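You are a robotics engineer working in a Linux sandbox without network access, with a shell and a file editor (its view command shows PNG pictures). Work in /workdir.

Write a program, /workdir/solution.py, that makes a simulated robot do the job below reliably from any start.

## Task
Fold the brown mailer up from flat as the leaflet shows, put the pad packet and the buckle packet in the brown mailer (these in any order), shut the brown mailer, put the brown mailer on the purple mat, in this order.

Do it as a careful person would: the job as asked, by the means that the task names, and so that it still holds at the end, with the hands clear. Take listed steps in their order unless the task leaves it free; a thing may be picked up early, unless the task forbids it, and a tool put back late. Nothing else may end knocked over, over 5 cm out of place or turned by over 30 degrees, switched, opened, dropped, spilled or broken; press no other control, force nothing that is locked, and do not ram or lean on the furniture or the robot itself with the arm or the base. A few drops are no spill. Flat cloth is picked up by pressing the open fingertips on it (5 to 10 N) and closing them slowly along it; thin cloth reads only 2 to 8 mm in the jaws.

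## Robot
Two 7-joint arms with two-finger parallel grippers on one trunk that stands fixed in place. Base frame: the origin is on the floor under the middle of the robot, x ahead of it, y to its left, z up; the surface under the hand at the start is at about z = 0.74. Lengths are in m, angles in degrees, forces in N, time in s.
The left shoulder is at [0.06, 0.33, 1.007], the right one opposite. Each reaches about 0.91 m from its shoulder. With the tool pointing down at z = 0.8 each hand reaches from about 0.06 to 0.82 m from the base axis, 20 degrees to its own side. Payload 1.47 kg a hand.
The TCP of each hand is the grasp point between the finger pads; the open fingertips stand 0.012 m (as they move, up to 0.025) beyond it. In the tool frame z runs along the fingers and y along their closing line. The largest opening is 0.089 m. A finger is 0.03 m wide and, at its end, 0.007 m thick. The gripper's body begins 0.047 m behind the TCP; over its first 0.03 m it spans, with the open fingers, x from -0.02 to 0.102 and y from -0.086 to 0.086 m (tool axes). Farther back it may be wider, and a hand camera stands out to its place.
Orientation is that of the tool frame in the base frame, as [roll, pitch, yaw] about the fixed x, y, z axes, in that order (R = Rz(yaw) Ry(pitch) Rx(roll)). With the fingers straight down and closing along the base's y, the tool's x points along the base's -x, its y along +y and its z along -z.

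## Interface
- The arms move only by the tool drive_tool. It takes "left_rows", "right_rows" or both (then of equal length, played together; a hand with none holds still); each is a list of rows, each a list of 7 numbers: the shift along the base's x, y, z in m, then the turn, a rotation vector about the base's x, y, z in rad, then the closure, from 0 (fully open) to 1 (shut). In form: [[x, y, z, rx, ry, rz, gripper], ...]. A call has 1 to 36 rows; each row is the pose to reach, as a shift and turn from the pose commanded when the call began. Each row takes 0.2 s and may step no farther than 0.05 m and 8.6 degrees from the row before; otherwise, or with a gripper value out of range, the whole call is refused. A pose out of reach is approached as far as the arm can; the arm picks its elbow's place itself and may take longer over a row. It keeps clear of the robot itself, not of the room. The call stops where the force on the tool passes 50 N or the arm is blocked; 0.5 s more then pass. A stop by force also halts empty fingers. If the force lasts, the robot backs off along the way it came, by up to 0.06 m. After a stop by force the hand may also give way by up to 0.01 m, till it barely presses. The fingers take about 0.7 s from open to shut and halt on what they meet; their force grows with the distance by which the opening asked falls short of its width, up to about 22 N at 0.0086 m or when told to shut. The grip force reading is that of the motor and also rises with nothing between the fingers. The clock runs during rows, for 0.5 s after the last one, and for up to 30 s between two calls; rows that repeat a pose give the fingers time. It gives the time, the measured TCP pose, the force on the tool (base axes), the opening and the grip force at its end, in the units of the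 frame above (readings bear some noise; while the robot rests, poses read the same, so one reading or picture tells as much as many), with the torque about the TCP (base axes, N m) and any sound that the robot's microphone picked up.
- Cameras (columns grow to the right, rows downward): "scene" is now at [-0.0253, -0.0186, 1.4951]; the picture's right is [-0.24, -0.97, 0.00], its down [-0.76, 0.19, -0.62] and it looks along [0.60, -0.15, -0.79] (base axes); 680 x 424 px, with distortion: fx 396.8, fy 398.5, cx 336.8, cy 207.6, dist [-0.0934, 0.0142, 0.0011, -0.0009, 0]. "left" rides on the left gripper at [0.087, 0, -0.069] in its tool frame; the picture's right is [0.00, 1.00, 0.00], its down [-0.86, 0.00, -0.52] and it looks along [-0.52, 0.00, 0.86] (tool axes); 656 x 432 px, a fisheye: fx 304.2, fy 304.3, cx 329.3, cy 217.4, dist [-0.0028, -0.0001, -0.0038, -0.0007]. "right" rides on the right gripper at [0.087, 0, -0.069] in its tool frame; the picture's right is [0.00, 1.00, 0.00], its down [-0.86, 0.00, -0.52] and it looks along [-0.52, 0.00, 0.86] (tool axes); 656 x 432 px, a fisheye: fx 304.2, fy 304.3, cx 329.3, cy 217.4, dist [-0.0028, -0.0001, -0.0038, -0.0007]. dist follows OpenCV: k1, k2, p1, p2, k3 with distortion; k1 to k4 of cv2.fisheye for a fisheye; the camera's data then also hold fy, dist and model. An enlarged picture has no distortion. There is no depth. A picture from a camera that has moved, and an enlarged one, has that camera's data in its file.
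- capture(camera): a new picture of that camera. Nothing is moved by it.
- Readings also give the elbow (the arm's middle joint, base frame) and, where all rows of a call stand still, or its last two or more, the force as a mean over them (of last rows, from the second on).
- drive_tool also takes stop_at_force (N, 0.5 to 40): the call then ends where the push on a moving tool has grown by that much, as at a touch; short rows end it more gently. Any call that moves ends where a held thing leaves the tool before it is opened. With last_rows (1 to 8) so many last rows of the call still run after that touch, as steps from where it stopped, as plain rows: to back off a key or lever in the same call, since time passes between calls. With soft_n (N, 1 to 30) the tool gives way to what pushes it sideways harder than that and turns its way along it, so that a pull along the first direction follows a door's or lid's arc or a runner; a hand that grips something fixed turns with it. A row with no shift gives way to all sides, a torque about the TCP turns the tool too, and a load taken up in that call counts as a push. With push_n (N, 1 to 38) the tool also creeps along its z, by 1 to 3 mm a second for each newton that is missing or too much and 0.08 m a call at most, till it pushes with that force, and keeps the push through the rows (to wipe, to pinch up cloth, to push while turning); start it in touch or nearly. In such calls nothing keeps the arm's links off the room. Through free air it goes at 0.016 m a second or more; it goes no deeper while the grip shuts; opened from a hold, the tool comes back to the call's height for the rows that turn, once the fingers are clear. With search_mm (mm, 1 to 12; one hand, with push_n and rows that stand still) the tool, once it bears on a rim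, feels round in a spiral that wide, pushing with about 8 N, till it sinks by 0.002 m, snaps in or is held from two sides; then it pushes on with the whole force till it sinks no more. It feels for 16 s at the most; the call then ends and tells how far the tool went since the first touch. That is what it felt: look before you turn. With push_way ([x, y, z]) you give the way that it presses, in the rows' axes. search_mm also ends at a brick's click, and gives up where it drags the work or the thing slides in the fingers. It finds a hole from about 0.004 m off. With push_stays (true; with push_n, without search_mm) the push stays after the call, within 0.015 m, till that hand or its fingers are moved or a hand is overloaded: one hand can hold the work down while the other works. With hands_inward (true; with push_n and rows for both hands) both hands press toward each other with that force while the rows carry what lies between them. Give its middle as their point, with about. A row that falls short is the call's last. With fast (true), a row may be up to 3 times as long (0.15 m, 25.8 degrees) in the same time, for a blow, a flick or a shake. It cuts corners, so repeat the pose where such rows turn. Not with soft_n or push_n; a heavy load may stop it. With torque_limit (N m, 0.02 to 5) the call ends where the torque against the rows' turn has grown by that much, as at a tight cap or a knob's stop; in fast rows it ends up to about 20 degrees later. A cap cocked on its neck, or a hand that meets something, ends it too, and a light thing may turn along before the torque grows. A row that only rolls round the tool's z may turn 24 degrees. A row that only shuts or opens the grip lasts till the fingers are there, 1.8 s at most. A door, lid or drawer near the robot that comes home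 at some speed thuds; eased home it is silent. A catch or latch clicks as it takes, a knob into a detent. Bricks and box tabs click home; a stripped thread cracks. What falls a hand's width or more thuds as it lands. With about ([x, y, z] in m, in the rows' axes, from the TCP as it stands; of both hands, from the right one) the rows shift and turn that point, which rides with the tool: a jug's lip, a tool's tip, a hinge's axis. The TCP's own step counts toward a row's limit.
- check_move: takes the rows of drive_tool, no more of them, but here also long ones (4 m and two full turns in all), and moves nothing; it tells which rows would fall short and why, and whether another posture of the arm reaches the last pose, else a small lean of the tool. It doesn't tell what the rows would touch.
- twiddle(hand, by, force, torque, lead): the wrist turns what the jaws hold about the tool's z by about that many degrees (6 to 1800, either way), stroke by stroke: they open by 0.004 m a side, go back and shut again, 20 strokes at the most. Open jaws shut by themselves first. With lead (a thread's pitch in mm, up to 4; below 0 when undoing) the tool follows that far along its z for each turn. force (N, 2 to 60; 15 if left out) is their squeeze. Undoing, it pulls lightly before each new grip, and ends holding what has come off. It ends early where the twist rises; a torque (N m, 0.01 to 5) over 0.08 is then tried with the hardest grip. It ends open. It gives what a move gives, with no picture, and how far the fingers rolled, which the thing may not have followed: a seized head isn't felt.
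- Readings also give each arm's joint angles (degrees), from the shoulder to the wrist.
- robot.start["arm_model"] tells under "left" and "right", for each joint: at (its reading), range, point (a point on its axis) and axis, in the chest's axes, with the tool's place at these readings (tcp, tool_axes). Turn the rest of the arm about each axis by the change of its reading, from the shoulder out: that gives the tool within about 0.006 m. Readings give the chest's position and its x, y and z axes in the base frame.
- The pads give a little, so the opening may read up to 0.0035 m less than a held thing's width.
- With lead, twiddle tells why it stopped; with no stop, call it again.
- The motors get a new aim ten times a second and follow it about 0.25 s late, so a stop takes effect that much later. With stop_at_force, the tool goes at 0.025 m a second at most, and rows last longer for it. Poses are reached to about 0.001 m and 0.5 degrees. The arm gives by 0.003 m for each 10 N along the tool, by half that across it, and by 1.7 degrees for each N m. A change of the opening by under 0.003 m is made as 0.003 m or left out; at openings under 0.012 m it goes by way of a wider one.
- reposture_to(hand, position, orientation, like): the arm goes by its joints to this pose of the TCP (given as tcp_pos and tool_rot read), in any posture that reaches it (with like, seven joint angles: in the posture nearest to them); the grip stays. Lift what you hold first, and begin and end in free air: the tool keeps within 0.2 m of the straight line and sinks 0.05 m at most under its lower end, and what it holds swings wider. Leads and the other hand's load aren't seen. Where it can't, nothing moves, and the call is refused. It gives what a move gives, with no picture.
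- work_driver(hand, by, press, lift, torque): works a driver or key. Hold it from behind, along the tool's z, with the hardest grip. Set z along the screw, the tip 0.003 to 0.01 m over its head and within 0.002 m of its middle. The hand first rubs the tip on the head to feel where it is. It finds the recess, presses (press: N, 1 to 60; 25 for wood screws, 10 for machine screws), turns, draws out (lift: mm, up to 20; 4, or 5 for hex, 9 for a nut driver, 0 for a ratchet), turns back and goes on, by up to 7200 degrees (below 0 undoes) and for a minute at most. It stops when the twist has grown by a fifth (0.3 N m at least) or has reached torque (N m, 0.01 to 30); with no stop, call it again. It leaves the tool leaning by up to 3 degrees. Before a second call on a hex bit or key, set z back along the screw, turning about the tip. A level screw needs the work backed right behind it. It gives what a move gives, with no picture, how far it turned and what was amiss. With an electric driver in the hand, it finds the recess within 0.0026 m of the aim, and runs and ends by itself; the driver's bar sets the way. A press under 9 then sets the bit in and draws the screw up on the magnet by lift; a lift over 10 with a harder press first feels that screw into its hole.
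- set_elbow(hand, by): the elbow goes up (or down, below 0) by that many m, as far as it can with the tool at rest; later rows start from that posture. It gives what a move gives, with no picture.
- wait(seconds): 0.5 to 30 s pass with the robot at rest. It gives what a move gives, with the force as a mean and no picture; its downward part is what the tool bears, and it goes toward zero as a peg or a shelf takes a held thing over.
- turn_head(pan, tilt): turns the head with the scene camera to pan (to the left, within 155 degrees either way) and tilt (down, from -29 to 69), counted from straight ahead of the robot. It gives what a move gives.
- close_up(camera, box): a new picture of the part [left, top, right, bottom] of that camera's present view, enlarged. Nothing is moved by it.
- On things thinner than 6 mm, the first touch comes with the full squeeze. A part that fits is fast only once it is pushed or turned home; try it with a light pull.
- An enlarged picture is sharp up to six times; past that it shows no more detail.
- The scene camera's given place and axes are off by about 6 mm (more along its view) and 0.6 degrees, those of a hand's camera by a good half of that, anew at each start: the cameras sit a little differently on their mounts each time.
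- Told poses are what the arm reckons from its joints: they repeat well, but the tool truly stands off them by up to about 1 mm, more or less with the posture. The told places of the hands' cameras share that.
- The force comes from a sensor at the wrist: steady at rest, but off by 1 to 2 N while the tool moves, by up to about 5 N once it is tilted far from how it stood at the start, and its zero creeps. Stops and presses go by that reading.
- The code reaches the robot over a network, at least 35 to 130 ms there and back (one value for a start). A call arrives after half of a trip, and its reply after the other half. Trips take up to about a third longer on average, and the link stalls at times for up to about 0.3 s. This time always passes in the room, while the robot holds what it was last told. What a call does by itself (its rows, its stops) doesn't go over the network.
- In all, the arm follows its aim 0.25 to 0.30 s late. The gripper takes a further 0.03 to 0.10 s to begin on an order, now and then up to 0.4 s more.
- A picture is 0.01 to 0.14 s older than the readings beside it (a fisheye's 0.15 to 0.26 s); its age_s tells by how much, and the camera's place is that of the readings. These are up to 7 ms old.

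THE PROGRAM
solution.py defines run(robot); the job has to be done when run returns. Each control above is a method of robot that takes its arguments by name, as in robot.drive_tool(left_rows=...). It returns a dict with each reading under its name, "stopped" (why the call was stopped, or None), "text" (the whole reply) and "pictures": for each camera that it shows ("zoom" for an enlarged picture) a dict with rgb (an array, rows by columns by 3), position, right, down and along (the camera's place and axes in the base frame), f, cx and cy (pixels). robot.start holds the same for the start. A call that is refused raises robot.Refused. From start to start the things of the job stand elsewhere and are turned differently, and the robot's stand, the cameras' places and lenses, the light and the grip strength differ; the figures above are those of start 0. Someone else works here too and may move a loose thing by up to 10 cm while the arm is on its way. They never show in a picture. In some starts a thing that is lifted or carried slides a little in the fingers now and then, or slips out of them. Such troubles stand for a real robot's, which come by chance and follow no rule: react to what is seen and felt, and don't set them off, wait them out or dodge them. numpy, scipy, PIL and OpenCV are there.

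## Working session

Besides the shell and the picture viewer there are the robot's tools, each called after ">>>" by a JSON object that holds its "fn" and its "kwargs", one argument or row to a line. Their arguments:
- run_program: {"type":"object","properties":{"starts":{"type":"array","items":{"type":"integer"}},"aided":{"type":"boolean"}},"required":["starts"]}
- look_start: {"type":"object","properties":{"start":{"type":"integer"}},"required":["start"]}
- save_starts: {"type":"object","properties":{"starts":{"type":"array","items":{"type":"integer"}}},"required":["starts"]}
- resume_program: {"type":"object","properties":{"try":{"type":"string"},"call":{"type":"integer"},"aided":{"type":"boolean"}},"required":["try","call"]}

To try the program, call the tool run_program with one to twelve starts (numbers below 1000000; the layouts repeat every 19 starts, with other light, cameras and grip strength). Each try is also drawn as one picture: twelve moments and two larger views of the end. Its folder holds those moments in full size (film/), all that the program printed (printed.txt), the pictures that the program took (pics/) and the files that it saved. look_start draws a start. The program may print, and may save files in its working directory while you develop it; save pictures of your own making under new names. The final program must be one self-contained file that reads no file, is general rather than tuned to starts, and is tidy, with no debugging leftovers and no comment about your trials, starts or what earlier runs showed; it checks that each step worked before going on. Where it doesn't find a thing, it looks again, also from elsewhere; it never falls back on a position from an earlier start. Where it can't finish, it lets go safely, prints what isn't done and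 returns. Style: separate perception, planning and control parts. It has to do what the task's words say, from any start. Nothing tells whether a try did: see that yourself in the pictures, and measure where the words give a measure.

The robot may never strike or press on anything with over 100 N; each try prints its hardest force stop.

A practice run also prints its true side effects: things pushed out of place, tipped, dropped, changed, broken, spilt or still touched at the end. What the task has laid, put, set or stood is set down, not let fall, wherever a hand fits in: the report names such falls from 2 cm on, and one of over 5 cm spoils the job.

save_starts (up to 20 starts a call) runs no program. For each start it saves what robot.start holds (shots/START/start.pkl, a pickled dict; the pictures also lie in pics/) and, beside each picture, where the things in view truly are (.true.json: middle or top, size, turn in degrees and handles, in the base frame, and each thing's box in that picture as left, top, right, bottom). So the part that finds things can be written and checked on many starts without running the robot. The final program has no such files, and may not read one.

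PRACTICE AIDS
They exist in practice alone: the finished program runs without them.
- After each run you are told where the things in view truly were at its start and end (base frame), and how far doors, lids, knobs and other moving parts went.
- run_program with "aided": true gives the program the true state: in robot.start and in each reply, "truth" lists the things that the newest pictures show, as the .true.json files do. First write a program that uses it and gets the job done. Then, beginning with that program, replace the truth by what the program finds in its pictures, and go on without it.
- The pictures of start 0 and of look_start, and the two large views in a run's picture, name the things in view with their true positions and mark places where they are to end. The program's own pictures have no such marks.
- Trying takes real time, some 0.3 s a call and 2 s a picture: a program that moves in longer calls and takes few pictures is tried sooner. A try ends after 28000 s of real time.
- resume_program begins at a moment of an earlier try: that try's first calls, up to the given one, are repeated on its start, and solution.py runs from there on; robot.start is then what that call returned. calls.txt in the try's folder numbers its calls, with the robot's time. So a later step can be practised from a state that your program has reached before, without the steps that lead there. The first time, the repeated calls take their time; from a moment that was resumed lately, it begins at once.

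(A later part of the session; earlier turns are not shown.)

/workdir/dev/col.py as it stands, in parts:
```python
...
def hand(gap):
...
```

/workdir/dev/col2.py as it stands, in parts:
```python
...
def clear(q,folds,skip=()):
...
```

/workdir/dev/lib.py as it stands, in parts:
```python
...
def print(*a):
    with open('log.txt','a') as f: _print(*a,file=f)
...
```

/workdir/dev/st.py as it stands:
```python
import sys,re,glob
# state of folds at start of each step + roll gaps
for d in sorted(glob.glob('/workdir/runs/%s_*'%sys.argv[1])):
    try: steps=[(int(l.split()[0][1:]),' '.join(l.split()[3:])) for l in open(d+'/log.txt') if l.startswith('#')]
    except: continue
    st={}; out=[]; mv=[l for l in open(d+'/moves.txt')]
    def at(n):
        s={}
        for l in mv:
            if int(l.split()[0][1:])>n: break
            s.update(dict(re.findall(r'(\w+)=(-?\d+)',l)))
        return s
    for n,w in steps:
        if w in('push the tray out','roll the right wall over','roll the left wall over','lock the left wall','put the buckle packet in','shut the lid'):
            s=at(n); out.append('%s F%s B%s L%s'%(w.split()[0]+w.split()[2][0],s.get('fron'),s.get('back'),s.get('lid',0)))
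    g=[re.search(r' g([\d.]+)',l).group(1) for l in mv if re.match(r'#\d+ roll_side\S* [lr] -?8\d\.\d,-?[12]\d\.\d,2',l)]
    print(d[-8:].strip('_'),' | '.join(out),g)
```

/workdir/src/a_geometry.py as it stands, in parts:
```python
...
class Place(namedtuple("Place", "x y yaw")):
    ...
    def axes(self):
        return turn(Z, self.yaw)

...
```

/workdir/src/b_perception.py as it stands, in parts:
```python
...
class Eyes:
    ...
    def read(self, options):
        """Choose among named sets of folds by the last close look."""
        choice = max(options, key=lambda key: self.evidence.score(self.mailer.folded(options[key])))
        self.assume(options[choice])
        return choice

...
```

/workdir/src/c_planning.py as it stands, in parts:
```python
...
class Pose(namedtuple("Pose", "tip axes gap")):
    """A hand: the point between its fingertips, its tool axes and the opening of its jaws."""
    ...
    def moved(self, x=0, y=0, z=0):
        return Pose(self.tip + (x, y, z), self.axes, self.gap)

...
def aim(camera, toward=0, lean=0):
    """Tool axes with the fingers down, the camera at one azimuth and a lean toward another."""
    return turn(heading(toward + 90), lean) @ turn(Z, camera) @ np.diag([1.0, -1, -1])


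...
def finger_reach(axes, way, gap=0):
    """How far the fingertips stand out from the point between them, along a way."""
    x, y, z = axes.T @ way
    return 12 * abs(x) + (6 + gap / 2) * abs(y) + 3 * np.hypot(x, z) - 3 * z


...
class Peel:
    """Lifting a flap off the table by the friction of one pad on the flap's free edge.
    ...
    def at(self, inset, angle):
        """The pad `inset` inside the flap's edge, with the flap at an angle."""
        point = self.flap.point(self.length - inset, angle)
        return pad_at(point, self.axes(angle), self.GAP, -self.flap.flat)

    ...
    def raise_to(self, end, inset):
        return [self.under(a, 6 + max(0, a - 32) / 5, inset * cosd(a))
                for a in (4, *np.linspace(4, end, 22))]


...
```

```bash
cd /workdir && grep -n "class Flap" src/c_planning.py; sed -n '/^class Flap/,/^def ear_crease/p' src/c_planning.py; cat mv.sh
```

```text
101:class Flap(namedtuple("Flap", "hinge flat folding")):
class Flap(namedtuple("Flap", "hinge flat folding")):
    """A panel that runs from `hinge` along `flat` when unfolded and turns toward `folding`."""

    def along(self, angle):
        return self.flat * cosd(angle) + self.folding * sind(angle)

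    def point(self, radius, angle, behind=HALF_CARD):
        return self.hinge + radius * self.along(angle) - behind * self.along(angle + 90)

    def pushed(self, axes, radius, angle):
        """Shut fingers against the panel's outer face."""
        behind = HALF_CARD + finger_reach(axes, self.along(angle + 90))
        return Pose(self.point(radius, angle, behind), axes)


class Peel:
    """Lifting a flap off the table by the friction of one pad on the flap's free edge.

    Each of the `bites`, a small lift with a given force on the edge, leaves the edge a little
    higher on the pad. A lift to `crack` with the force `push` then breaks the fresh crease, while
    the pad moves in by `give` to follow a flap that bends.
    """

    GAP, LEAN = 60, 7

    def __init__(self, hinge, outward, length, camera, bites, crack, push, give):
        self.flap = Flap(np.array([*hinge, HALF_CARD]), outward, Z)
        self.length, self.camera = length, camera
        self.bites, self.crack, self.push, self.give = bites, crack, push, give

    def axes(self, angle):
        x = turn(np.cross(self.flap.flat, Z), angle) @ heading(self.camera)
        z = -self.flap.along(90 - self.LEAN)
        z = unit(z - x * (x @ z))
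        return np.stack([x, np.cross(z, x), z], 1)

    def at(self, inset, angle):
        """The pad `inset` inside the flap's edge, with the flap at an angle."""
        point = self.flap.point(self.length - inset, angle)
        return pad_at(point, self.axes(angle), self.GAP, -self.flap.flat)

    def on_table(self, inset):
        return self.at(inset, 0).moved(z=-1.5)

    def under(self, angle, overlap, inset):
        """The flap's edge resting `overlap` up the pad."""
        pose = self.at(0, angle)
        return pose.moved(*(overlap * pose.axes[:, 2] - inset * self.flap.flat))

    def hover(self, height=100):
        return self.at(-5, 0).moved(z=height)

    def meet(self, inset):
        return [self.hover(2)] + [self.on_table(v) for v in (-5, -5, 0, inset, inset)]

    def bite(self, inset, angle):
        shares = (0.15, 0.3, 0.45, 0.6, 0.8, 1, 1, 1, 1, 1, 1, 0.7, 0.5, 0.3)
        more = self.give * (angle - 12) / 17
        return ([self.on_table(inset)] * 2 + [self.at(inset + more * s, angle * s) for s in shares]
                + [self.at(inset / 2, angle * 0.15), self.at(-4, angle * 0.1), self.at(-5, 1)]
                + [self.on_table(v) for v in (-5, -4, 0, inset, inset)])

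    def lift(self, inset, quarter):
        return [self.at(inset + self.give * share / 4, self.crack * (quarter + share) / 4)
                for share in (0.25, 0.5, 0.75, 1)]

    def lower(self, inset):
        insets = *(inset * np.array([1, 1, 0.9, 0.8, 0.6, 0.3, 0])), -5
        angles = self.crack * np.array([1, 1, 0.8, 0.6, 0.45, 0.3, 0.25, 0.2])
        return [self.at(v, a) for v, a in zip(insets, angles)]

    def engage(self, inset):
        return [self.under(3.5, 6, -7)] * 3 + [self.under(4, 6, v) for v in (-2, inset, inset)]

    def raise_to(self, end, inset):
        return [self.under(a, 6 + max(0, a - 32) / 5, inset * cosd(a))
                for a in (4, *np.linspace(4, end, 22))]


# --- Moving the blank ---------------------------------------------------------------------------

NOTCH, NOTCH_ANGLE = np.array([132, 53, 0]), 24
SMALL_TURN = 15


def work_place(mat, free_depth, table_front):
    """Where the blank is folded: squarely before the robot, clear of mat and leaflet.

    On a far table its front wall overhangs well, so that no pad catches on the table's edge.
    """
    y = min(USUAL_PLACE.y, free_depth - 282)
    if table_front > 320:
        y = np.clip(y, table_front + 66, table_front + 88)
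    return Place(min(0, mat.x - MAT_SIZE[0] / 2 - 235), y, 0)


def tray_place(free_depth):
    """With its lid up the tray needs less room, and can stand where the arms are not cramped."""
    return Place(0, min(USUAL_PLACE.y, free_depth - 205), 0)


def turning_point(goal, free_depth, table_front):
    """Where the blank has room to turn about its centre."""
    y = min(max(goal.y + BLANK_CENTRE[1], table_front + 170), free_depth - BLANK_RADIUS - 20)
    return np.array([goal.x - 10, y, 0])


def notch_pose(side, place, diagonal, play):
    """Shut fingers that bear lightly on the table, in the notch between an ear and a side flap."""
    x_way = side * np.sign(cosd(place.yaw + diagonal * NOTCH_ANGLE))
    signs = np.array([x_way, x_way * diagonal, 0])
    corner = place.outward(signs * NOTCH)
    lean = np.interp(reach_to(side, corner), (630, 760), (0, 28))
    axes = aim(-90 - 35 * side, bearing(side, corner) + 180, lean)
    tip = corner + (finger_reach(axes, -Z) - 0.9) * Z
    for way in (place.axes * signs).T[:2]:
        tip += way * (finger_reach(axes, -way) + play)
    return Pose(tip, axes)


def drag_stroke(start, pivot, goal):
    """Paths for two fingers that cage the blank by opposite notches and slide it to the goal.

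    A large turn is made about the pivot, and only as far as the arms get without crossing.
    """
    wanted = wrap(goal.yaw - start.yaw)

    def rate(diagonal):
        first = wrap(start.yaw + diagonal * NOTCH_ANGLE, 180)
        last = np.clip(first + wanted, -72, 72)
        return abs(first) > 72, abs(first + wanted - last), max(abs(first), abs(last))

    diagonal = min((1, -1), key=rate)
    left_over = rate(diagonal)[1]
    centre = start.outward(BLANK_CENTRE)
    yaw = start.yaw + wanted - np.sign(wanted) * left_over
    stops = [(*centre, start.yaw)]
    if abs(wanted) > SMALL_TURN:
        stops += [(*pivot, start.yaw), (*pivot, yaw)]
    if not left_over:
        stops += [(*goal.outward(BLANK_CENTRE), yaw)]
    places = [start]
    for a, b in zip(stops, stops[1:]):
        count = 2 + int(np.abs(np.subtract(b, a) / (19, 19, 1, 4)).max())
        places += [Place(*(stop[:3] - turn(Z, stop[3]) @ BLANK_CENTRE)[:2], stop[3])
                   for stop in np.linspace(a, b, count)]
    paths = {}
    for side in HAND:
        come, leave = ([notch_pose(side, place, diagonal, 22).moved(z=z) for z in (30, 0)]
                       for place in (start, places[-1]))
        paths[side] = come + [notch_pose(side, p, diagonal, 2) for p in places] + leave[::-1]
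    return paths


def drag_route(start, pivot, goal):
    """The points that the blank's centre passes."""
    stops = [start.outward(BLANK_CENTRE), goal.outward(BLANK_CENTRE)]
    if abs(wrap(goal.yaw - start.yaw)) > SMALL_TURN:
        stops.insert(1, pivot)
    return np.concatenate([np.linspace(a, b, 12) for a, b in zip(stops, stops[1:])])


def clearance(points, route):
    """How far points are from all that the blank may sweep along a route."""
    return np.linalg.norm(points[..., None, :2] - route[:, :2], axis=-1).min(-1) - BLANK_RADIUS


# --- Folding the tray ---------------------------------------------------------------------------

FRONT_HOLD = Pose((12, 24, 3), aim(-23, 157, 52), 30)
BACK_HOLD = Pose((-10, -8, 3), aim(-80, 180, 35))
FLAP_HOLD = Pose((-170, 0, 3), aim(0, 180, 40), 70)
FRONT_PINCH = Pose((25, -51.5, 32), aim(180))
FLOOR_HOLD = Pose((-45, -3, 3), aim(-70, 200, 28))
FRONT_PEEL = Peel((29, -51.5), -Y, 57, camera=0, bites=[(12, 11)], crack=40, push=10, give=0)
BACK_PEEL = Peel((95, 51.5), Y, 145.1, camera=-19.5, bites=[(20, 6.5), (24, 5.5), (27, 5.5)],
                 crack=44, push=4.2, give=3)
SIDE_PEEL = {side: Peel((88.2 * side, -27), side * X, 119.3, camera=-90, bites=[(14, 5)],
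                        crack=44, push=4, give=4) for side in HAND}
ROLL_SHAPES = {"flat": (0, 0, 0), "cracked": (10, 7, 1), "sagging": (45, 8, 3),
               "bent": (47, 52, 8), "sprung": (51, 44, 63), "rolled": (90, 85, 95)}


def roll_folds(side, shape):
    return {f"{HAND[side]} {name}": angle
            for name, angle in zip(("wall", "crest", "liner"), ROLL_SHAPES[shape])}


def wall(way, x):
    """The front (-1) or back (+1) wall, at one point of its crease."""
    return Flap(np.array([x, 51.5 * way, HALF_CARD]), way * Y, Z)


def front_crease():
    """Paths that overbend the front wall, so that it springs back upright, and that leave it."""
    peel = FRONT_PEEL
    bend = ([peel.at(-5, 2)] + [peel.under(a, 6 + a / 30, 6 * cosd(a)) for a in range(8, 90, 8)]
            + [peel.at(10, a) for a in range(100, 165, 8)])
    leave = [peel.at(10, a) for a in (145, 125, 105, 85, 75)] + [peel.at(10, 75).moved(60, 0, 70)]
    return [[pose.moved(x=35) for pose in path] for path in (bend, leave)]


def back_release():
    peel = BACK_PEEL
    return ([peel.under(a, 18, 0) for a in range(85, 30, -10)]
            + [peel.under(35, 18, -20), peel.under(35, -50, -20)])


def back_crease(start, end=178):
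    """Paths that lift the back wall by the lid's wing, overbend it and leave it.

    Two things spare the lid's crease: the push slows as the wall resists more, and the fingers
    slide across the lid, not down it, to reach the wall itself.
    """
    def by_wing(angle, radius=132, x=98):
        return wall(1, x).pushed(aim(0, 0, 15), radius, angle)

    def by_wall(angle, radius=48, x=10):
        return wall(1, x).pushed(aim(0, 90, 12), radius, angle)

    crossing = [by_wall(125, 114, 50), by_wall(126, 90, 0), by_wall(128, 50)]
    angles = np.r_[np.linspace(start + 9, 85, 6), np.linspace(88, 125, 18), [125] * 8]
    bend = ([by_wing(start, 190), by_wing(start - 6, 160)] + [by_wing(a) for a in angles]
            + crossing + [by_wall(a) for a in np.linspace(136, end, 12)])
    leave = crossing[::-2] + [by_wing(a) for a in range(120, 79, -10)] + [by_wing(76, 160, 190)]
    return bend, leave


def ear_crease(side, way):
#!/bin/bash
# mv.sh run from to [noJ]
awk -v a=$2 -v b=$3 '{n=substr($1,2)+0} n>=a&&n<=b' /workdir/runs/$1/moves.txt | if [ -n "$4" ]; then cat; else sed 's/ J[-0-9,]*//g'; fi | cut -c1-260
```

```bash
cd /workdir && ./mv.sh 071_start89 116 178
```

```text
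#116 repose<fold_back r 145.2,133.1,103.4 g60.1 F0.0,0.2,0.2 | 
#117 crack<fold_back r 84.5,173.0,11.4 g60.1 F0.2,0.4,0.3 | 
#118 crack<fold_back r 85.8,166.6,3.9 g61.2 F-0.4,5.4,1.1 | 
#119 crack<fold_back r 85.6,165.8,3.8 g61.2 F-0.9,5.5,1.1 |  box -1.5,460.2,0.6
#120 crack<fold_back r 88.0,168.0,3.6 g61.6 F1.7,8.6,0.3 |  box -1.2,458.1,-1.1
#121 crack<fold_back r 84.3,166.8,6.4 g60.8 F-0.3,2.8,4.2 | 
#122 crack<fold_back r 85.3,167.2,6.2 g60.8 F0.3,2.9,4.5 | 
#123 crack<fold_back r 84.7,167.1,6.3 g60.8 F-0.4,2.5,4.3 | 
#124 crack<fold_back r 85.1,167.0,6.3 g60.8 F0.1,2.5,4.5 | 
#125 crack<fold_back r 85.8,161.4,29.6 g60.1 F-0.3,0.2,0.0 | 
#126 lift<crack r 86.5,161.0,100.3 g60.1 F0.6,0.3,-0.1 | 
#127 retreat<withdraw r 95.9,168.9,190.1 g72.0 F0.1,0.2,0.2 | 
#128 _wait_at<stand_aside r 254.3,-26.2,259.9 g72.0 F0.1,-0.1,0.3 | 
#129 repose<_wait_at r 253.8,-26.3,259.7 g72.0 F0.0,-0.1,0.2 | 
#130 lift<let_go l -8.3,-10.1,85.5 g0.0 F-0.5,0.0,0.3 | 
#131 let_go<withdraw l -170.2,-24.4,120.2 g0.0 F-0.6,-0.1,0.4 | 
#132 _wait_at<stand_aside l -254.8,-13.9,260.0 g0.0 F-0.7,-0.2,0.0 | 
#133 repose<_wait_at l -255.1,-13.3,260.0 g0.0 F0.1,-0.1,0.0 | 
#135 repose<hold_down l -79.8,-18.7,132.3 g0.0 F-0.3,-0.3,0.6 | 
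#137 hold_down<fold_back l -9.6,-8.5,83.0 g0.0 F-0.7,-0.3,0.5 | 
#138 press<hold_down l -9.3,-7.9,6.4 g0.0 F-1.1,-0.9,4.5 | 
#139 press<hold_down l -9.4,-7.8,5.1 g0.0 F-1.3,-0.7,10.7 | 
#140 press<hold_down l -9.4,-7.8,4.7 g0.0 F-1.3,-0.5,16.4 | 
#141 press<hold_down l -9.5,-7.9,4.8 g0.0 F-2.1,-0.7,18.6 | 
#143 repose<fold_back r 144.7,133.8,103.0 g72.0 F0.2,0.1,0.4 | 
#144 crack<fold_back r 85.0,173.9,10.6 g60.1 F-0.1,0.0,0.5 | 
#145 crack<fold_back r 85.4,167.1,3.7 g60.8 F-0.4,4.6,1.1 | 
#146 crack<fold_back r 84.9,165.6,3.6 g60.8 F-0.4,3.9,1.8 | back=2
#147 crack<fold_back r 85.5,165.2,3.8 g60.8 F-0.7,4.2,1.7 | 
#148 crack<fold_back r 88.1,167.3,4.4 g61.6 F2.2,7.6,0.7 |  box -1.0,455.5,-3.4
#149 crack<fold_back r 88.9,166.4,17.9 g60.3 F1.0,0.8,0.5 | back=7
#150 crack<fold_back r 85.6,160.3,30.4 g60.8 F1.5,2.9,0.2 | back=10 lid=3 box -2.7,450.6,-2.9
#151 crack<fold_back r 86.1,150.3,54.9 g60.3 F1.2,2.5,0.1 | back=17 lid=8 box -3.0,449.0,-3.4
#152 crack<fold_back r 86.8,137.1,77.2 g60.3 F1.6,2.5,0.2 | back=24 lid=12 box -4.0,447.4,-3.5
#153 crack<fold_back r 88.1,119.3,96.6 g60.3 F0.9,1.8,0.2 | back=33 box -5.0,444.8,-4.6
#154 crack<fold_back r 85.1,171.6,26.8 g60.1 F0.2,-0.2,0.5 | back=9 lid=-0
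#155 raise_flap<fold_back r 84.8,163.8,7.8 g60.1 F0.2,0.1,0.9 | back=6
#156 raise_flap<fold_back r 84.4,162.3,8.5 g60.1 F0.2,0.2,1.1 | 
#157 raise_flap<fold_back r 84.5,160.0,8.2 g60.1 F-0.1,-0.1,0.8 | 
#158 raise_flap<fold_back r 84.7,158.0,8.5 g60.1 F0.1,0.0,1.2 | 
#159 raise_flap<fold_back r 90.9,8.1,132.8 g60.3 F0.3,1.5,1.1 | back=80 lid=8 box -6.2,439.2,-8.0
#160 fold_back r 97.8,164.7,135.3 g60.1 F0.2,-0.2,0.1 | back=31 lid=0 box -5.8,442.0,-4.0
#161 lift<fold_back l -7.2,-8.6,101.0 g0.0 F-0.5,0.1,0.3 | 
#162 fold_back l -167.6,0.4,103.8 g69.6 F-0.4,-0.1,0.6 | 
#163 press<fold_back l -166.8,-0.1,19.2 g69.6 F-0.4,-0.1,0.4 | 
#164 press<fold_back l -167.1,0.0,15.0 g69.6 F-0.3,0.0,0.3 | 
#165 press<fold_back l -167.1,0.1,12.6 g70.8 F-1.3,-1.0,8.6 | 
#166 press<fold_back l -166.8,-0.6,12.1 g72.0 F-0.4,-1.8,17.5 | 
#167 crease<fold_back r 97.4,-18.7,114.8 g0.0 F-0.1,0.2,0.7 | 
#168 crease<fold_back r 9.5,2.5,6.2 g0.0 F-0.2,-0.3,0.5 | 
#169 wait<crease  | 
#170 crease<fold_back r 188.8,98.2,154.6 g0.0 F-0.1,0.3,0.5 | 
#171 _wait_at<stand_aside r 253.9,-16.0,260.7 g0.0 F0.3,-0.1,1.0 | 
#172 repose<_wait_at r 255.0,-15.6,260.1 g0.0 F0.1,0.1,0.4 | 
#173 lift<let_go l -164.2,-1.2,45.3 g69.6 F-0.4,0.2,0.5 | 
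#174 lift<let_go l -166.6,-1.1,85.3 g69.6 F-0.7,0.0,0.5 | 
#175 let_go<fold_back l -169.8,-16.6,120.0 g69.6 F-0.4,-0.1,0.6 | 
#176 _wait_at<stand_aside l -255.2,-24.9,259.7 g69.6 F-0.7,0.0,0.3 | 
#177 repose<_wait_at l -254.1,-24.2,259.9 g69.6 F-0.3,-0.4,0.1 | 
```

```bash
cd /workdir && for s in 77 79 83 84; do echo "== $s"; grep -E "(crack|raise_flap)<fold_back" runs/071_start$s/moves.txt | sed 's/ J[-0-9,]*//g; s/<fold_back r//; s/ g6[0-9.]*//' | grep -v "^#[0-9]* lift" | cut -c1-110; done
```

```text
== 77
#100 crack 84.6,173.5,10.9 F-0.2,0.0,0.7 | 
#101 crack 85.1,167.1,4.4 F-0.2,3.2,4.0 | 
#102 crack 84.9,164.8,4.3 F-0.5,3.4,3.8 | 
#103 crack 86.9,166.3,4.5 F1.6,6.9,2.8 |  box 1.0,430.7,-3.4
#104 crack 85.3,166.3,4.4 F0.0,5.9,2.2 | 
#105 crack 87.1,162.3,30.7 F1.1,4.6,0.6 | back=7 lid=5 box 1.0,429.3,-4.5
#106 crack 87.9,154.3,55.8 F1.4,4.9,1.0 | back=13 lid=11
#107 crack 88.5,142.4,79.3 F0.6,5.7,2.0 | back=21 lid=14
#108 crack 89.8,126.3,101.0 F0.8,6.4,3.5 | back=30
#109 crack 85.6,172.0,26.1 F0.0,0.0,0.7 | back=7 lid=-1
#110 raise_flap 84.5,164.3,7.5 F0.5,-0.4,1.1 | back=2 lid=-3
#111 raise_flap 84.3,163.3,7.9 F0.2,0.2,1.0 | 
#112 raise_flap 84.6,161.3,7.4 F0.1,0.2,1.2 | 
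#113 raise_flap 84.6,158.8,8.0 F0.4,-0.1,0.8 | 
#114 raise_flap 91.7,9.1,132.4 F-0.8,0.4,1.1 | back=6
#133 crack 84.5,173.8,11.5 F0.0,-0.4,0.7 | 
#134 crack 84.2,166.8,4.4 F-0.3,4.2,3.7 | back=4
#135 crack 84.7,166.1,4.4 F-0.6,4.1,3.6 | 
#136 crack 85.1,165.7,4.3 F-0.6,4.3,3.3 | 
#137 crack 87.4,167.9,4.2 F2.1,8.1,2.1 |  box 2.9,426.6,-6.9
#138 crack 87.6,167.2,19.7 F0.6,1.0,0.7 | back=9
#139 crack 86.5,161.8,30.2 F2.1,2.8,0.9 | back=12 lid=1 box 1.0,423.2,-6.9
#140 crack 86.7,152.2,55.4 F1.9,3.1,1.3 | back=19 lid=5 box 0.4,421.8,-6.9
#141 crack 88.0,138.8,77.9 F2.1,2.5,1.0 | back=26 lid=8
#142 crack 88.8,121.7,98.0 F1.5,2.6,1.4 | back=34 lid=11 box -0.2,419.0,-8.0
#143 crack 84.9,170.5,26.8 F0.0,-0.4,0.8 | back=12 lid=0
#144 raise_flap 84.8,163.2,7.9 F0.1,-0.7,0.9 | back=6 lid=-2
#145 raise_flap 84.8,162.2,8.2 F0.0,-0.1,1.1 | 
#146 raise_flap 85.0,160.9,8.7 F0.6,1.6,1.4 | 
#147 raise_flap 91.0,8.6,132.9 F-0.1,2.1,2.0 | back=82 lid=8 box -2.4,415.3,-11.0
== 79
#100 crack 84.8,173.1,11.9 F0.4,0.0,0.2 | 
#101 crack 84.9,166.5,3.7 F-0.2,4.4,1.1 | 
#102 crack 84.9,164.9,3.7 F0.1,4.7,1.7 |  box 1.5,432.3,-1.8
#103 crack 87.9,166.7,3.7 F1.7,8.1,0.6 |  box 1.0,429.7,-3.4
#104 crack 85.5,167.3,3.7 F0.3,5.8,1.3 | 
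#105 crack 87.1,163.4,31.1 F1.2,5.9,0.4 | back=8 lid=4
#106 crack 87.4,155.5,57.3 F0.9,5.1,0.7 | back=14 lid=10
#107 crack 87.7,140.3,79.3 F0.4,-0.1,0.2 | back=2 lid=-1
#126 crack 84.7,173.7,11.6 F0.6,0.4,0.6 | 
#127 crack 85.6,166.2,3.9 F-0.3,3.5,2.1 | 
#128 crack 85.0,164.5,3.9 F-0.3,3.9,2.3 |  box 1.7,428.5,-4.6
#129 crack 85.4,163.1,4.1 F-0.1,3.8,1.8 |  box 0.9,427.1,-5.6
#130 crack 86.0,162.1,3.7 F1.1,5.4,0.1 | 
#131 crack 86.6,158.1,30.6 F0.8,4.9,0.4 | back=11 lid=3
#132 crack 86.9,150.1,54.4 F0.8,4.2,0.7 | back=18 lid=9
#133 crack 87.8,137.5,77.2 F0.2,4.2,0.3 | back=26 lid=12
#134 crack 89.2,121.0,96.9 F1.4,4.2,1.4 | back=36
#135 crack 85.1,171.8,26.6 F0.0,-0.1,0.4 | back=12 lid=0
#136 raise_flap 85.5,165.2,7.7 F0.7,0.1,0.2 | back=6 lid=-1
#137 raise_flap 84.5,163.1,8.3 F0.7,1.0,0.3 | 
#138 raise_flap 84.7,162.5,9.6 F0.3,3.2,0.6 | 
#139 raise_flap 91.7,10.1,133.8 F0.0,4.4,0.2 | back=89 lid=9 LWg=-4
== 83
#112 crack 85.3,173.0,12.1 F-0.8,-0.6,0.3 | 
#113 crack 85.6,166.1,4.8 F-1.3,5.2,2.1 | 
#114 crack 87.6,168.1,4.5 F0.1,7.4,0.9 |  box 1.0,470.6,2.2
#115 crack 85.7,168.2,4.7 F-0.5,6.5,1.2 | 
#116 crack 85.0,169.4,4.7 F-0.9,5.9,2.5 | 
#117 crack 86.4,165.6,31.7 F0.0,4.0,1.0 | back=8 lid=5
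#118 crack 87.7,157.1,57.7 F0.2,4.7,1.0 | back=14 lid=10
#119 crack 87.2,141.6,81.1 F-0.3,0.0,0.3 | back=2 lid=0
#138 crack 85.0,173.3,12.1 F-0.7,0.0,0.7 | 
#139 crack 86.0,165.9,4.4 F-0.6,4.2,2.3 |  box 1.3,469.7,1.1
#140 crack 84.5,164.6,4.5 F-1.6,3.7,2.4 | 
#141 crack 85.1,163.6,4.3 F-1.0,3.1,3.5 |  box 1.0,468.2,0.5
#142 crack 85.7,162.4,4.5 F-1.5,5.1,2.2 | 
#143 crack 87.2,158.2,29.0 F0.8,2.5,0.5 | back=10 lid=4 box 0.6,466.8,0.0
#144 crack 87.2,149.9,54.0 F0.4,4.2,0.9 | back=17 lid=9
#145 crack 88.0,137.1,76.8 F-0.3,4.1,1.1 | back=25 lid=13
#146 crack 88.9,120.6,97.3 F0.4,4.2,2.1 | back=36
#147 crack 85.4,171.9,26.6 F-0.1,-0.3,0.7 | back=12 lid=0
#148 raise_flap 84.5,165.1,8.4 F-0.1,0.1,1.0 | back=6 lid=-1
#149 raise_flap 84.7,162.9,8.5 F-0.4,1.0,0.9 | 
#150 raise_flap 84.5,162.5,8.8 F-1.1,3.4,0.9 | 
#151 raise_flap 91.2,9.4,133.2 F-0.7,2.7,1.4 | back=88 lid=9 LWg=-4
== 84
#122 crack 84.6,173.7,11.4 F0.0,0.2,0.8 | 
#123 crack 85.0,166.6,4.3 F-0.9,3.8,2.0 | 
#124 crack 85.4,164.3,4.0 F-0.8,3.6,2.6 |  box -0.7,392.2,0.6
#125 crack 88.2,165.9,4.1 F0.9,7.6,1.8 |  box -1.0,389.8,-0.6
#126 crack 86.0,165.8,4.0 F-0.4,6.3,1.4 | 
#127 crack 87.1,162.7,30.8 F0.5,5.4,0.7 | back=7 lid=6
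#128 crack 87.3,155.1,56.7 F0.6,5.1,1.1 | back=13 lid=12 box -1.0,388.6,-1.6
#129 crack 88.3,142.4,80.2 F1.1,4.8,1.2 | back=20 lid=15
#130 crack 89.6,125.6,101.3 F0.1,5.1,3.0 | back=29 lid=18
#131 crack 85.4,172.5,27.1 F-0.1,-0.3,0.4 | back=6 lid=3 box -1.0,389.8,-0.6
#132 raise_flap 85.6,165.8,8.3 F-0.3,2.6,1.3 | back=4
#133 raise_flap 91.5,8.9,132.6 F-0.3,1.0,0.2 | back=85 lid=14
```

```bash
cd /workdir && for s in 76 78 80 81 82 85 87; do echo "== $s"; grep -E "(crack|raise_flap)<fold_back" runs/071_start$s/moves.txt | sed 's/ J[-0-9,]*//g; s/<fold_back r//; s/ g6[0-9.]*//; s/^#[0-9]* //; s/crack //; s/raise_flap/R/; s/back=/b/; s/lid=/l/' | tail -n +2 | awk '{$1=($1=="R"?"R":""); print}' | tr '\n' ';' | sed 's/ |//g; s/  */ /g' | cut -c1-700; echo; done; sed -n '/^PANELS/,/^]/p;/^def panels/,/^class/p' src/b_perception.py | head -50; cat dev/col2.py
```

```text
== 76
 F-0.6,4.6,1.6; F-1.4,4.9,1.5; F0.6,2.5,2.8 box -0.7,465.1,-2.9; F1.9,7.3,1.1 box -1.0,463.0,-4.5; F1.5,6.5,0.1 b8 l5; F2.1,5.3,0.5 b14 l10; F0.8,6.3,1.6 b22 l15; F0.0,4.9,1.7 b32; F-0.5,0.2,-0.2 b11 l0;R 85.4,166.2,9.3 F-0.6,3.8,0.4 b6;R 91.4,8.5,132.8 F-0.2,1.6,0.7 b88 l9;

== 78
 F-0.9,5.5,1.4; F-0.8,4.3,2.0; F0.7,7.2,0.9 box -46.0,464.3,-1.1; F-0.7,6.8,1.0; F1.0,4.1,0.3 b8 l5; F-0.4,4.1,0.6 b15 l11; F0.1,4.9,1.3 b23 l14; F0.9,3.4,2.0 b34; g59.5 F-0.1,-0.1,0.4 b11 l0;R 85.3,168.1,10.0 F-0.9,5.1,0.6 b6;R 91.1,8.7,133.1 F-1.0,2.3,1.6 b88 l9 LWg=-2;

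== 80
 F-0.6,4.3,1.3; F-0.7,5.3,1.6 box 0.0,435.7,1.1; F0.9,7.5,0.5 box 0.3,433.6,-0.5; F-0.6,6.0,1.3 b2; F0.9,4.3,0.2 b9 l5; F-0.2,4.4,0.5 b16 l11; F0.1,4.2,1.1 b24 l13; F-0.1,4.4,2.2 b34; F-0.1,0.3,0.3 b12 l0;R 85.0,166.9,9.0 F-0.4,4.7,0.9 b6 l-2;R 91.3,8.1,133.1 F-1.7,2.8,0.5 b88 l9 LWg=-3;

== 81
 F-1.0,5.6,0.6; F-0.7,5.9,1.2 box -0.5,464.6,-0.5; F0.9,8.9,-0.1 box -0.2,462.4,-2.2; F-0.1,6.9,0.5 b2; F0.8,5.7,0.3 b8 l5; F0.1,5.5,0.5 b15 l11; F0.1,5.8,1.5 b24 l14; F-0.4,4.6,2.1 b34; g59.5 F-0.5,0.3,0.2 b11 l-0;R 85.8,168.0,10.4 F0.4,6.7,0.8 b6;R 91.2,8.3,132.7 F-2.4,3.2,0.0 b89 l9 LWg=-4;

== 82
 F-0.3,3.4,1.4; F0.5,7.2,0.0 box -2.0,432.3,-0.5; F-0.9,5.2,0.2; F-1.0,6.3,0.6; F0.1,4.3,-0.1 b8 l5; F0.0,4.6,-0.3 b14 l10; F0.5,5.3,0.7 b22 l14; F-1.5,5.2,2.0 b32; g59.8 F0.7,-1.3,-0.2 b8 l-0;R 84.7,167.0,9.3 F-0.6,5.0,0.4 b6;R 90.9,8.4,132.3 F-0.3,1.2,0.4 b88 l9;

== 85
 F-0.1,5.0,1.4; F-0.7,5.3,1.7 box 0.0,396.2,0.6; F1.3,8.1,0.4 box -0.5,394.3,-0.6; F-0.1,6.2,0.7 b2; F0.0,5.7,0.0 b8 l6; F0.5,4.2,-0.1 b15 l11; F0.2,4.2,0.4 b24 l13; F0.7,4.1,1.3 b35; g59.6 F0.1,0.2,0.0 b12 l1;R 85.1,167.0,9.3 F0.3,5.4,0.5 b6;R 91.2,8.4,132.9 F-0.1,2.1,0.8 b88 l9;

== 87
 F-0.4,4.0,-0.5; F-0.8,3.8,-0.2; F1.8,2.4,1.7 box -1.0,432.0,-3.4; F-0.4,5.1,-0.3 b3; F-0.2,4.1,-0.8 b10 l5; F-1.6,3.9,-0.3 b17 l10; F0.0,3.3,-0.2 b26 l12; F-0.2,3.8,0.9 b36; F-0.4,-0.7,-0.6 b13 l1;R 85.3,164.2,7.8 F0.1,-0.3,-0.6 b6 l-1;R 85.0,163.1,8.4 F-0.2,0.3,-0.4;R 84.8,161.5,8.5 F-0.3,2.4,-0.3;R 91.2,9.2,133.6 F-0.3,3.0,-0.1 b88 l9 LWg=-4;

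import functools
for f in ('a_geometry','b_perception','c_planning','d_control'): exec(open(f'/workdir/src/{f}.py').read())
from scipy.spatial import ConvexHull
tip_len=fingertip_length
src=open('/workdir/dev/col.py').read()
exec(src[src.index('def samples'):src.index('SAM=')]); exec(src[src.index('@functools'):src.index('def clear')])
SAM=[samples(p.outline) for p in PANELS.values()]
def clear(q,folds,skip=()):
    res=[]; Hd=hand(round(q.gap))
    for n,S,A,t in zip(PANELS,SAM,*Mailer(BENCH,folds).transforms()):
        p=((S@A.T+t)-q.tip)@q.axes
        for m,(v,E) in Hd.items():
            if n in skip and m[:3] in ('fin','rib'): continue
            res.append((round(float((p@E[:,:3].T+E[:,3]).max(1).min()-1.5),1),n,m))
    res+=[(round(float((v@q.axes.T+q.tip)[:,2].min()),1),'table',m) for m,(v,E) in Hd.items() if m[:3] not in('fin','rib')]
    return min(res)
TRAY={'front':90,'back':90,**{f'{w} {n}':90 for w in HAND.values() for n in ('wall','crest','liner','front ear','back ear')}}
```

```bash
cd /workdir && grep -n "PANELS" src/b_perception.py | head -3; sed -n 1,75p src/b_perception.py; sed -n '/^def aim/,/^class Pose/p;/^def pad_at/,/^$/p;/^def finger_reach/,/^$/p' src/a_geometry.py src/c_planning.py | head -60
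```

```text
84:        self.outlines = [np.array(panel.outline, float) for panel in PANELS.values()]
100:        names = list(PANELS)
101:        parent = np.array([names.index(p.parent) if p.parent else -2 for p in PANELS.values()])
# ================================================================================================
# Perception
# ================================================================================================

CARD_WARMTH = 0.77  # log(red / blue) of the card less that of the table
CLEAR_EDGES = 0.55
MOUNT_SPREAD = {"scene": (6, 6, 10, 0.6, 0.6, 0.6), "left": (4, 4, 5, 0.4, 0.4, 0.4),
                "right": (4, 4, 5, 0.4, 0.4, 0.4)}


def tints(rgb):
    """Warmth and greenness of an image: log ratios that light and shade leave alone."""
    red, green, blue = np.moveaxis(np.log(rgb.astype(np.float32) + 4), -1, 0)
    return red - blue, green - (red + blue) / 2


def packet_colours(warmth, green):
    """Where each packet's colour shows, given tints less those of the table."""
    return {"pad": (warmth < -0.35) & (green < 0.2), "buckle": (green > 0.15) & (warmth > -0.1)}


def sample(image, pixels, outside=0.0):
    return ndimage.map_coordinates(image, [pixels[..., 1], pixels[..., 0]], order=1, cval=outside)


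def disc(radius):
    return cv2.getStructuringElement(cv2.MORPH_ELLIPSE, (2 * radius + 1,) * 2)


def blobs(mask):
    """Connected parts of a mask, largest first."""
    labels, count = ndimage.label(mask)
    areas = np.bincount(labels.ravel(), minlength=count + 1)[1:]
    return [labels == index + 1 for index in np.argsort(-areas)[:20]]


class View:
    """A picture with its camera. `mount` corrects the camera's told place and axes."""

    def __init__(self, picture, camera, mount):
        self.picture, self.camera, self.rgb = picture, camera, picture["rgb"]
        self.told_eye = to_bench(picture["position"])
        self.told_axes = np.array([picture[k] for k in ("right", "down", "along")]) @ BENCH_AXES
        self.warmth, self.green = tints(cv2.GaussianBlur(self.rgb.astype(np.float32), (0, 0), 0.7))
        self.remount(mount)

    def remount(self, mount):
        self.eye = self.told_eye + mount[:3] @ self.told_axes
        self.axes = turn(mount[3:], 1) @ self.told_axes

    def project(self, points):
        lens = self.picture
        x, y, z = np.moveaxis((points - self.eye) @ self.axes.T, -1, 0)
        if lens.get("model") == "fisheye":
            radius = np.hypot(x, y) + 1e-9
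            angle = np.minimum(np.arctan2(radius, z), 1.5)
            scale = angle * np.polyval([*lens["dist"][::-1], 1], angle ** 2) / radius
            u, v = x * scale, y * scale
        else:
            u, v = x / np.maximum(z, 1), y / np.maximum(z, 1)
            if lens.get("dist") is not None:
                k1, k2, p1, p2, k3 = lens["dist"]
                r2 = u * u + v * v
                scale = np.polyval([k3, k2, k1, 1], r2)
                u, v = (u * scale + 2 * p1 * u * v + p2 * (r2 + 2 * u * u),
                        v * scale + 2 * p2 * u * v + p1 * (r2 + 2 * v * v))
        return np.stack([lens["f"] * u + lens["cx"],
                         lens.get("fy", lens["f"]) * v + lens["cy"]], -1)

    def onto_table(self, points):
        """Where the lines of sight through the points meet the table."""
        rays = points - self.eye
        return self.eye - rays * self.eye[2] / rays[..., 2:]

    def colours_at(self, points):
def aim(camera, toward=0, lean=0):
    """Tool axes with the fingers down, the camera at one azimuth and a lean toward another."""
    return turn(heading(toward + 90), lean) @ turn(Z, camera) @ np.diag([1.0, -1, -1])


def bearing(side, point):
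    return azimuth(point - SHOULDER[side])


def reach_to(side, points):
    return np.linalg.norm((points - SHOULDER[side])[..., :2], axis=-1)


def elbow_out(side, pose):
    """Joint angles like those of an upright hand at this bench pose, with the elbow outward."""
    roll = side * wrap(bearing(side, pose.tip) - azimuth(pose.axes[:, 0]))
    return -50, 25, 80, 125, -25, 55, min(roll + 20, 160)


TUCK_POSTURE = (-112, -18, 110, 121, 80, 83, 53)
WING_POSTURE = (-120, -35, 115, 125, 90, 95, -138)
LEANING_POSTURE = (-35, 25, 62, 143, -55, 30, -100)
WIDE_POSTURE = (-84, 68, 98, 144, -66, 50, -102)  # keeps a holding wrist from lining up straight
ASIDE = Pose((255, -20, 260), aim(-120))
OUT_OF_VIEW = Pose((430, 350, 250), aim(-150))
CALIBRATION_POSES = (Pose((140, 0, 120), aim(-115)), Pose((140, 125, 120), aim(65)))


def finger_reach(axes, way, gap=0):
def finger_reach(axes, way, gap=0):
    """How far the fingertips stand out from the point between them, along a way."""
    """How far the fingertips stand out from the point between them, along a way."""
    x, y, z = axes.T @ way
    x, y, z = axes.T @ way
    return 12 * abs(x) + (6 + gap / 2) * abs(y) + 3 * np.hypot(x, z) - 3 * z
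    return 12 * abs(x) + (6 + gap / 2) * abs(y) + 3 * np.hypot(x, z) - 3 * z



def pad_at(point, axes, gap, facing):
def pad_at(point, axes, gap, facing):
    """The pose in which the pad that faces the given way has its lower edge at a point."""
    """The pose in which the pad that faces the given way has its lower edge at a point."""
    closing = axes[:, 1] * np.sign(axes[:, 1] @ facing)
    closing = axes[:, 1] * np.sign(axes[:, 1] @ facing)
    return Pose(np.asarray(point) + closing * gap / 2, axes, gap)
    return Pose(np.asarray(point) + closing * gap / 2, axes, gap)



def pads_at(first, second, camera):
    """The pose in which the lower edges of the two pads are at two points."""
    apart = np.subtract(second, first)
    y = unit(apart)
    x = unit(heading(camera) - y * (heading(camera) @ y))
    y = y * -np.sign(np.cross(x, y)[2])
    return Pose(first + apart / 2, np.stack([x, y, np.cross(x, y)], 1), np.linalg.norm(apart))


class Flap(namedtuple("Flap", "hinge flat folding")):
```

```bash
cd /workdir && sed -n '/^Panel = /,$p' src/a_geometry.py | head -70; cat > /tmp/t1.py <<'EOF'
exec(open('/workdir/dev/col2.py').read())
def apart(a,b):
    Ha,Hb=hand(round(a.gap)),hand(round(b.gap)); res=[]
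    from itertools import combinations
    for (p,Hp),(q,Hq) in (((a,Ha),(b,Hb)),((b,Hb),(a,Ha))):
        for m,(v,E) in Hp.items():
            vs=np.concatenate([v]+[(v[i]*s+v[j]*(1-s))[None] for i,j in combinations(range(len(v)),2) for s in (.25,.5,.75)]) if len(v)<20 else v
            w=((vs@p.axes.T+p.tip)-q.tip)@q.axes
            for n,(v2,E2) in Hq.items(): res.append((round(float((w@E2[:,:3].T+E2[:,3]).max(1).min()),1),m,n))
    return min(res)
F={'front':90,'left front ear':-28,'right front ear':-28}
for px in (95,101):
  peel=Peel((px, 51.5), Y, 145.1-(px-95)*.354, camera=-19.5, bites=[(20, 6.5)],crack=44, push=4.2, give=3)
  path=[peel.at(4,a) for a in (0,20,44)]+peel.raise_to(95,4)[6::3]+[peel.raise_to(95,4)[-1]]
  for x,cam,tow,lean in ((-10,-80,180,35),(15,-80,180,35),(25,-80,180,45),(35,-80,180,50),(35,-90,180,50),(50,-85,180,55)):
    h=Pose((x,-8,3),aim(cam,tow,lean)); h=h.moved(z=finger_reach(h.axes,-Z))
    print(px,x,cam,lean,min(clear(h,{**F,'back':b,'lid':l},skip=('floor',)) for b,l in ((0,0),(60,12),(90,10))),[apart(h,q)[0] for q in path],apart(h,path[-1])[1:])
EOF
python3 /tmp/t1.py
```

```text
Panel = namedtuple("Panel", "parent hinge outward outline")


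def die_cut():
    """The panels of the flat blank. Each hangs on its parent by a crease through `hinge`."""
    def both_halves(half):
        return half + [(-x, y) for x, y in reversed(half)]

    panels = {
        "floor": Panel(None, None, None, both_halves([(88.2, -51.5), (88.2, 51.5)])),
        "front": Panel("floor", (0, -51.5), -Y, both_halves(
            [(4, -98.5), (9, -102), (11, -108.5), (85, -108.5), (85, -51.5)])),
        "back": Panel("floor", (0, 51.5), Y, both_halves([(85, 51.5), (85, 108.3)])),
        "lid": Panel("back", (0, 108.3), Y, both_halves([(77, 108.3), (77, 208.1)])),
        "tuck": Panel("lid", (0, 208.1), Y, both_halves(
            [(72.5, 208.1), (72.5, 240), (70, 250), (62.5, 257.5), (52.5, 260)])),
    }
    right_half = {
        "front ear": ("front", [(84.9, -55), (132, -55), (132, -92), (108, -106.3),
                                (84.9, -106.5)]),
        "back ear": ("back", [(84.9, 55), (132, 55), (132, 92), (108, 106.3), (84.9, 106.5)]),
        "wall": ("floor", [(88.2, -53), (145.3, -53), (145.3, 53), (88.2, 53)]),
        "crest": ("{} wall", [(145.3, -49.5), (152, -49.5), (152, 49.5), (145.3, 49.5)]),
        "liner": ("{} crest", [(152, -49.3), (207.5, -46), (207.5, 46), (152, 49.3)]),
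        "wing": ("lid", [(77, 111.5), (87, 113), (96, 118), (106, 127), (116, 140), (125, 154),
                         (125, 186), (77, 203)]),
    }
    for side, word in HAND.items():
        for name, (parent, outline) in right_half.items():
            outline = [(side * x, y) for x, y in outline]
            panels[f"{word} {name}"] = Panel(parent.format(word), outline[0], side * X, outline)
    return panels


PANELS = die_cut()
BLANK_CENTRE, BLANK_RADIUS = np.array([0, 42.5, 0]), 226
MAT_SIZE, MAT_HEIGHT = (220, 170), 2
PACKET_SIZE = {"pad": (75, 48, 17), "buckle": (60, 40, 16)}


class Mailer(namedtuple("Mailer", "place folds")):
    """The mailer's place and the angles of its creases, by panel name."""

    def folded(self, folds):
        return Mailer(self.place, {**self.folds, **folds})

    def transforms(self):
        """For each panel, the rotation and shift that take the flat blank to the bench."""
        frames = {"floor": (self.place.axes, self.place.origin)}
        for name, panel in PANELS.items():
            if panel.parent:
                fold = turn((panel.outward[1], -panel.outward[0], 0), self.folds.get(name, 0))
                hinge = np.array([*panel.hinge, HALF_CARD])
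                axes, shift = frames[panel.parent]
                frames[name] = axes @ fold, axes @ (hinge - fold @ hinge) + shift
        return tuple(np.array(part) for part in zip(*frames.values()))


95 -10 -80 35 (-10.4, 'left wing', 'plug') [79.0, 82.9, 84.0, 85.3, 78.2, 70.0, 61.6, 68.1, 69.8, 69.0] ('shell', 'fing-1')
95 15 -80 35 (-11.1, 'lid', 'plug') [72.9, 71.9, 66.1, 70.2, 71.2, 64.9, 49.3, 52.8, 54.5, 54.4] ('shell', 'fing-1')
95 25 -80 45 (-8.8, 'lid', 'plug') [74.6, 74.4, 67.6, 71.5, 72.6, 66.0, 51.9, 59.0, 59.4, 58.9] ('shell', 'fing-1')
95 35 -80 50 (-8.1, 'lid', 'plug') [72.2, 72.4, 67.8, 71.4, 72.0, 62.9, 53.3, 58.6, 59.5, 59.1] ('shell', 'fing-1')
95 35 -90 50 (-7.8, 'lid', 'plug') [68.8, 72.8, 77.3, 71.3, 70.5, 68.1, 52.8, 61.0, 59.3, 58.7] ('shell', 'fing-1')
95 50 -85 55 (-6.9, 'lid', 'plug') [63.8, 72.0, 70.3, 71.8, 69.4, 61.1, 52.1, 59.3, 58.8, 57.4] ('shell', 'fing-1')
101 -10 -80 35 (-10.4, 'left wing', 'plug') [78.4, 85.5, 87.6, 87.7, 77.8, 70.2, 64.1, 70.2, 71.6, 71.3] ('shell', 'fing-1')
101 15 -80 35 (-11.1, 'lid', 'plug') [77.3, 72.5, 67.9, 72.5, 71.7, 64.9, 51.4, 55.3, 58.9, 56.4] ('shell', 'fing-1')
101 25 -80 45 (-8.8, 'lid', 'plug') [78.4, 74.1, 67.7, 74.3, 72.6, 66.3, 55.5, 59.6, 61.4, 60.2] ('shell', 'fing-1')
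101 35 -80 50 (-8.1, 'lid', 'plug') [76.0, 74.2, 67.9, 71.3, 72.0, 65.0, 55.3, 60.3, 62.1, 59.5] ('shell', 'fing-1')
101 35 -90 50 (-7.8, 'lid', 'plug') [73.4, 76.2, 79.6, 76.5, 75.9, 69.2, 55.6, 61.0, 62.0, 59.2] ('shell', 'fing-1')
101 50 -85 55 (-6.9, 'lid', 'plug') [68.7, 74.2, 71.6, 73.3, 72.1, 61.1, 54.1, 61.0, 60.3, 58.3] ('shell', 'fing-1')
```

```bash
cd /workdir && ls dev; sed -n '/@functools/,/^def clear/p' dev/col.py; for s in 76 77 84 83; do grep "press<hold_down" runs/071_start$s/moves.txt | awk '{print $4,$7}' | sed -n '3p;7p;11p' | tr '\n' ' '; echo; done; grep -n "^def " dev/kin.py dev/ik.py 2>/dev/null
```

```text
bp.sh
col.py
col2.py
e1.py
e2.py
e3.py
e4.py
e5.py
e6.py
e7.py
fk.py
hook_peel.py
kin.py
lib.py
mk
model.py
over.py
per.py
r.py
rp.py
st.py
wrap.py
@functools.lru_cache(None)
def hand(gap):
    g=gap/2; d=tip_len(gap)-tip_len(0); out={}
    def loft(*secs): return np.array([(x,y,-s) for s,x0,x1,y0,y1 in secs for x in (x0,x1) for y in (y0,y1)],float)
    for k in (1,-1):
        out['fing%d'%k]=loft((0,-15,15,k*g,k*(g+6.5)),(40,-15,15,k*g,k*(g+8)))
        out['rib%d'%k]=loft((8,-6,6,k*g,k*(g+8)),(32,-6,6,k*g,k*(g+13)))
        out['link%d'%k]=loft((32,-9,9,k*g,k*(g+13)),(52,-13,13,k*g,k*(g+32)),(66,-13,13,k*g*.6,k*(g+34)),(80+d,-9,9,k*20,k*(48+g*.85)))
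    out['shell']=loft((70+d,-18,18,-52,52),(102+d,-25,25,-51,51),(160+d,-36,36,-42,42))
    c=[(np.cos(a),np.sin(a)) for a in np.arange(12)*np.pi/6]
    out['cone']=np.array([(r*x,r*y,-s-d) for s,r in ((105,23),(150,38),(175,44),(300,46)) for x,y in c])
    out['cam']=loft((90+d,70,104,-17,17),(125+d,70,104,-17,17)); out['arm']=loft((110+d,70,90,-7,7),(150+d,25,45,-7,7))
    out['plug']=loft((105+d,-58,-25,-18,18),(145+d,-58,-25,-18,18))
    return {n:(v,np.unique(ConvexHull(v).equations.round(5),axis=0)) for n,v in out.items()}
def clear(q,angles,skip=()):
11.3,24.7,14.2 J-35,68,62,110,-7,40,-98 -9.8,-7.7,4.8 J-48,75,70,128,-76,31,-104 -44.7,-3.0,3.5 J-46,56,65,134,-81,22,-86 
12.8,24.9,14.4 J-39,70,65,118,-15,36,-92 -8.9,-7.5,4.7 J-50,73,70,134,-80,29,-98 -8.5,-7.6,4.7 J-50,75,71,133,-78,32,-104 
12.9,24.2,13.9 J-44,68,65,129,-15,27,-91 -9.4,-8.4,4.5 J-51,69,68,141,-92,24,-83 -169.2,-0.5,11.9 J-86,68,69,152,-60,29,-56 
12.0,24.9,14.9 J-39,72,65,113,-15,34,-90 -10.0,-7.5,5.4 J-48,73,69,129,-81,28,-94 -9.6,-8.2,5.3 J-44,64,65,130,-68,20,-103 
dev/kin.py:6:def fk(h,J,pts=False):
dev/kin.py:16:def ik(h,q,J0,w=1e-3):
dev/kin.py:21:def swivel(h,J):
dev/kin.py:24:def iks(h,q,J0,sw):
dev/kin.py:29:def jpath(h,A,B,n=8,g=0):
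```

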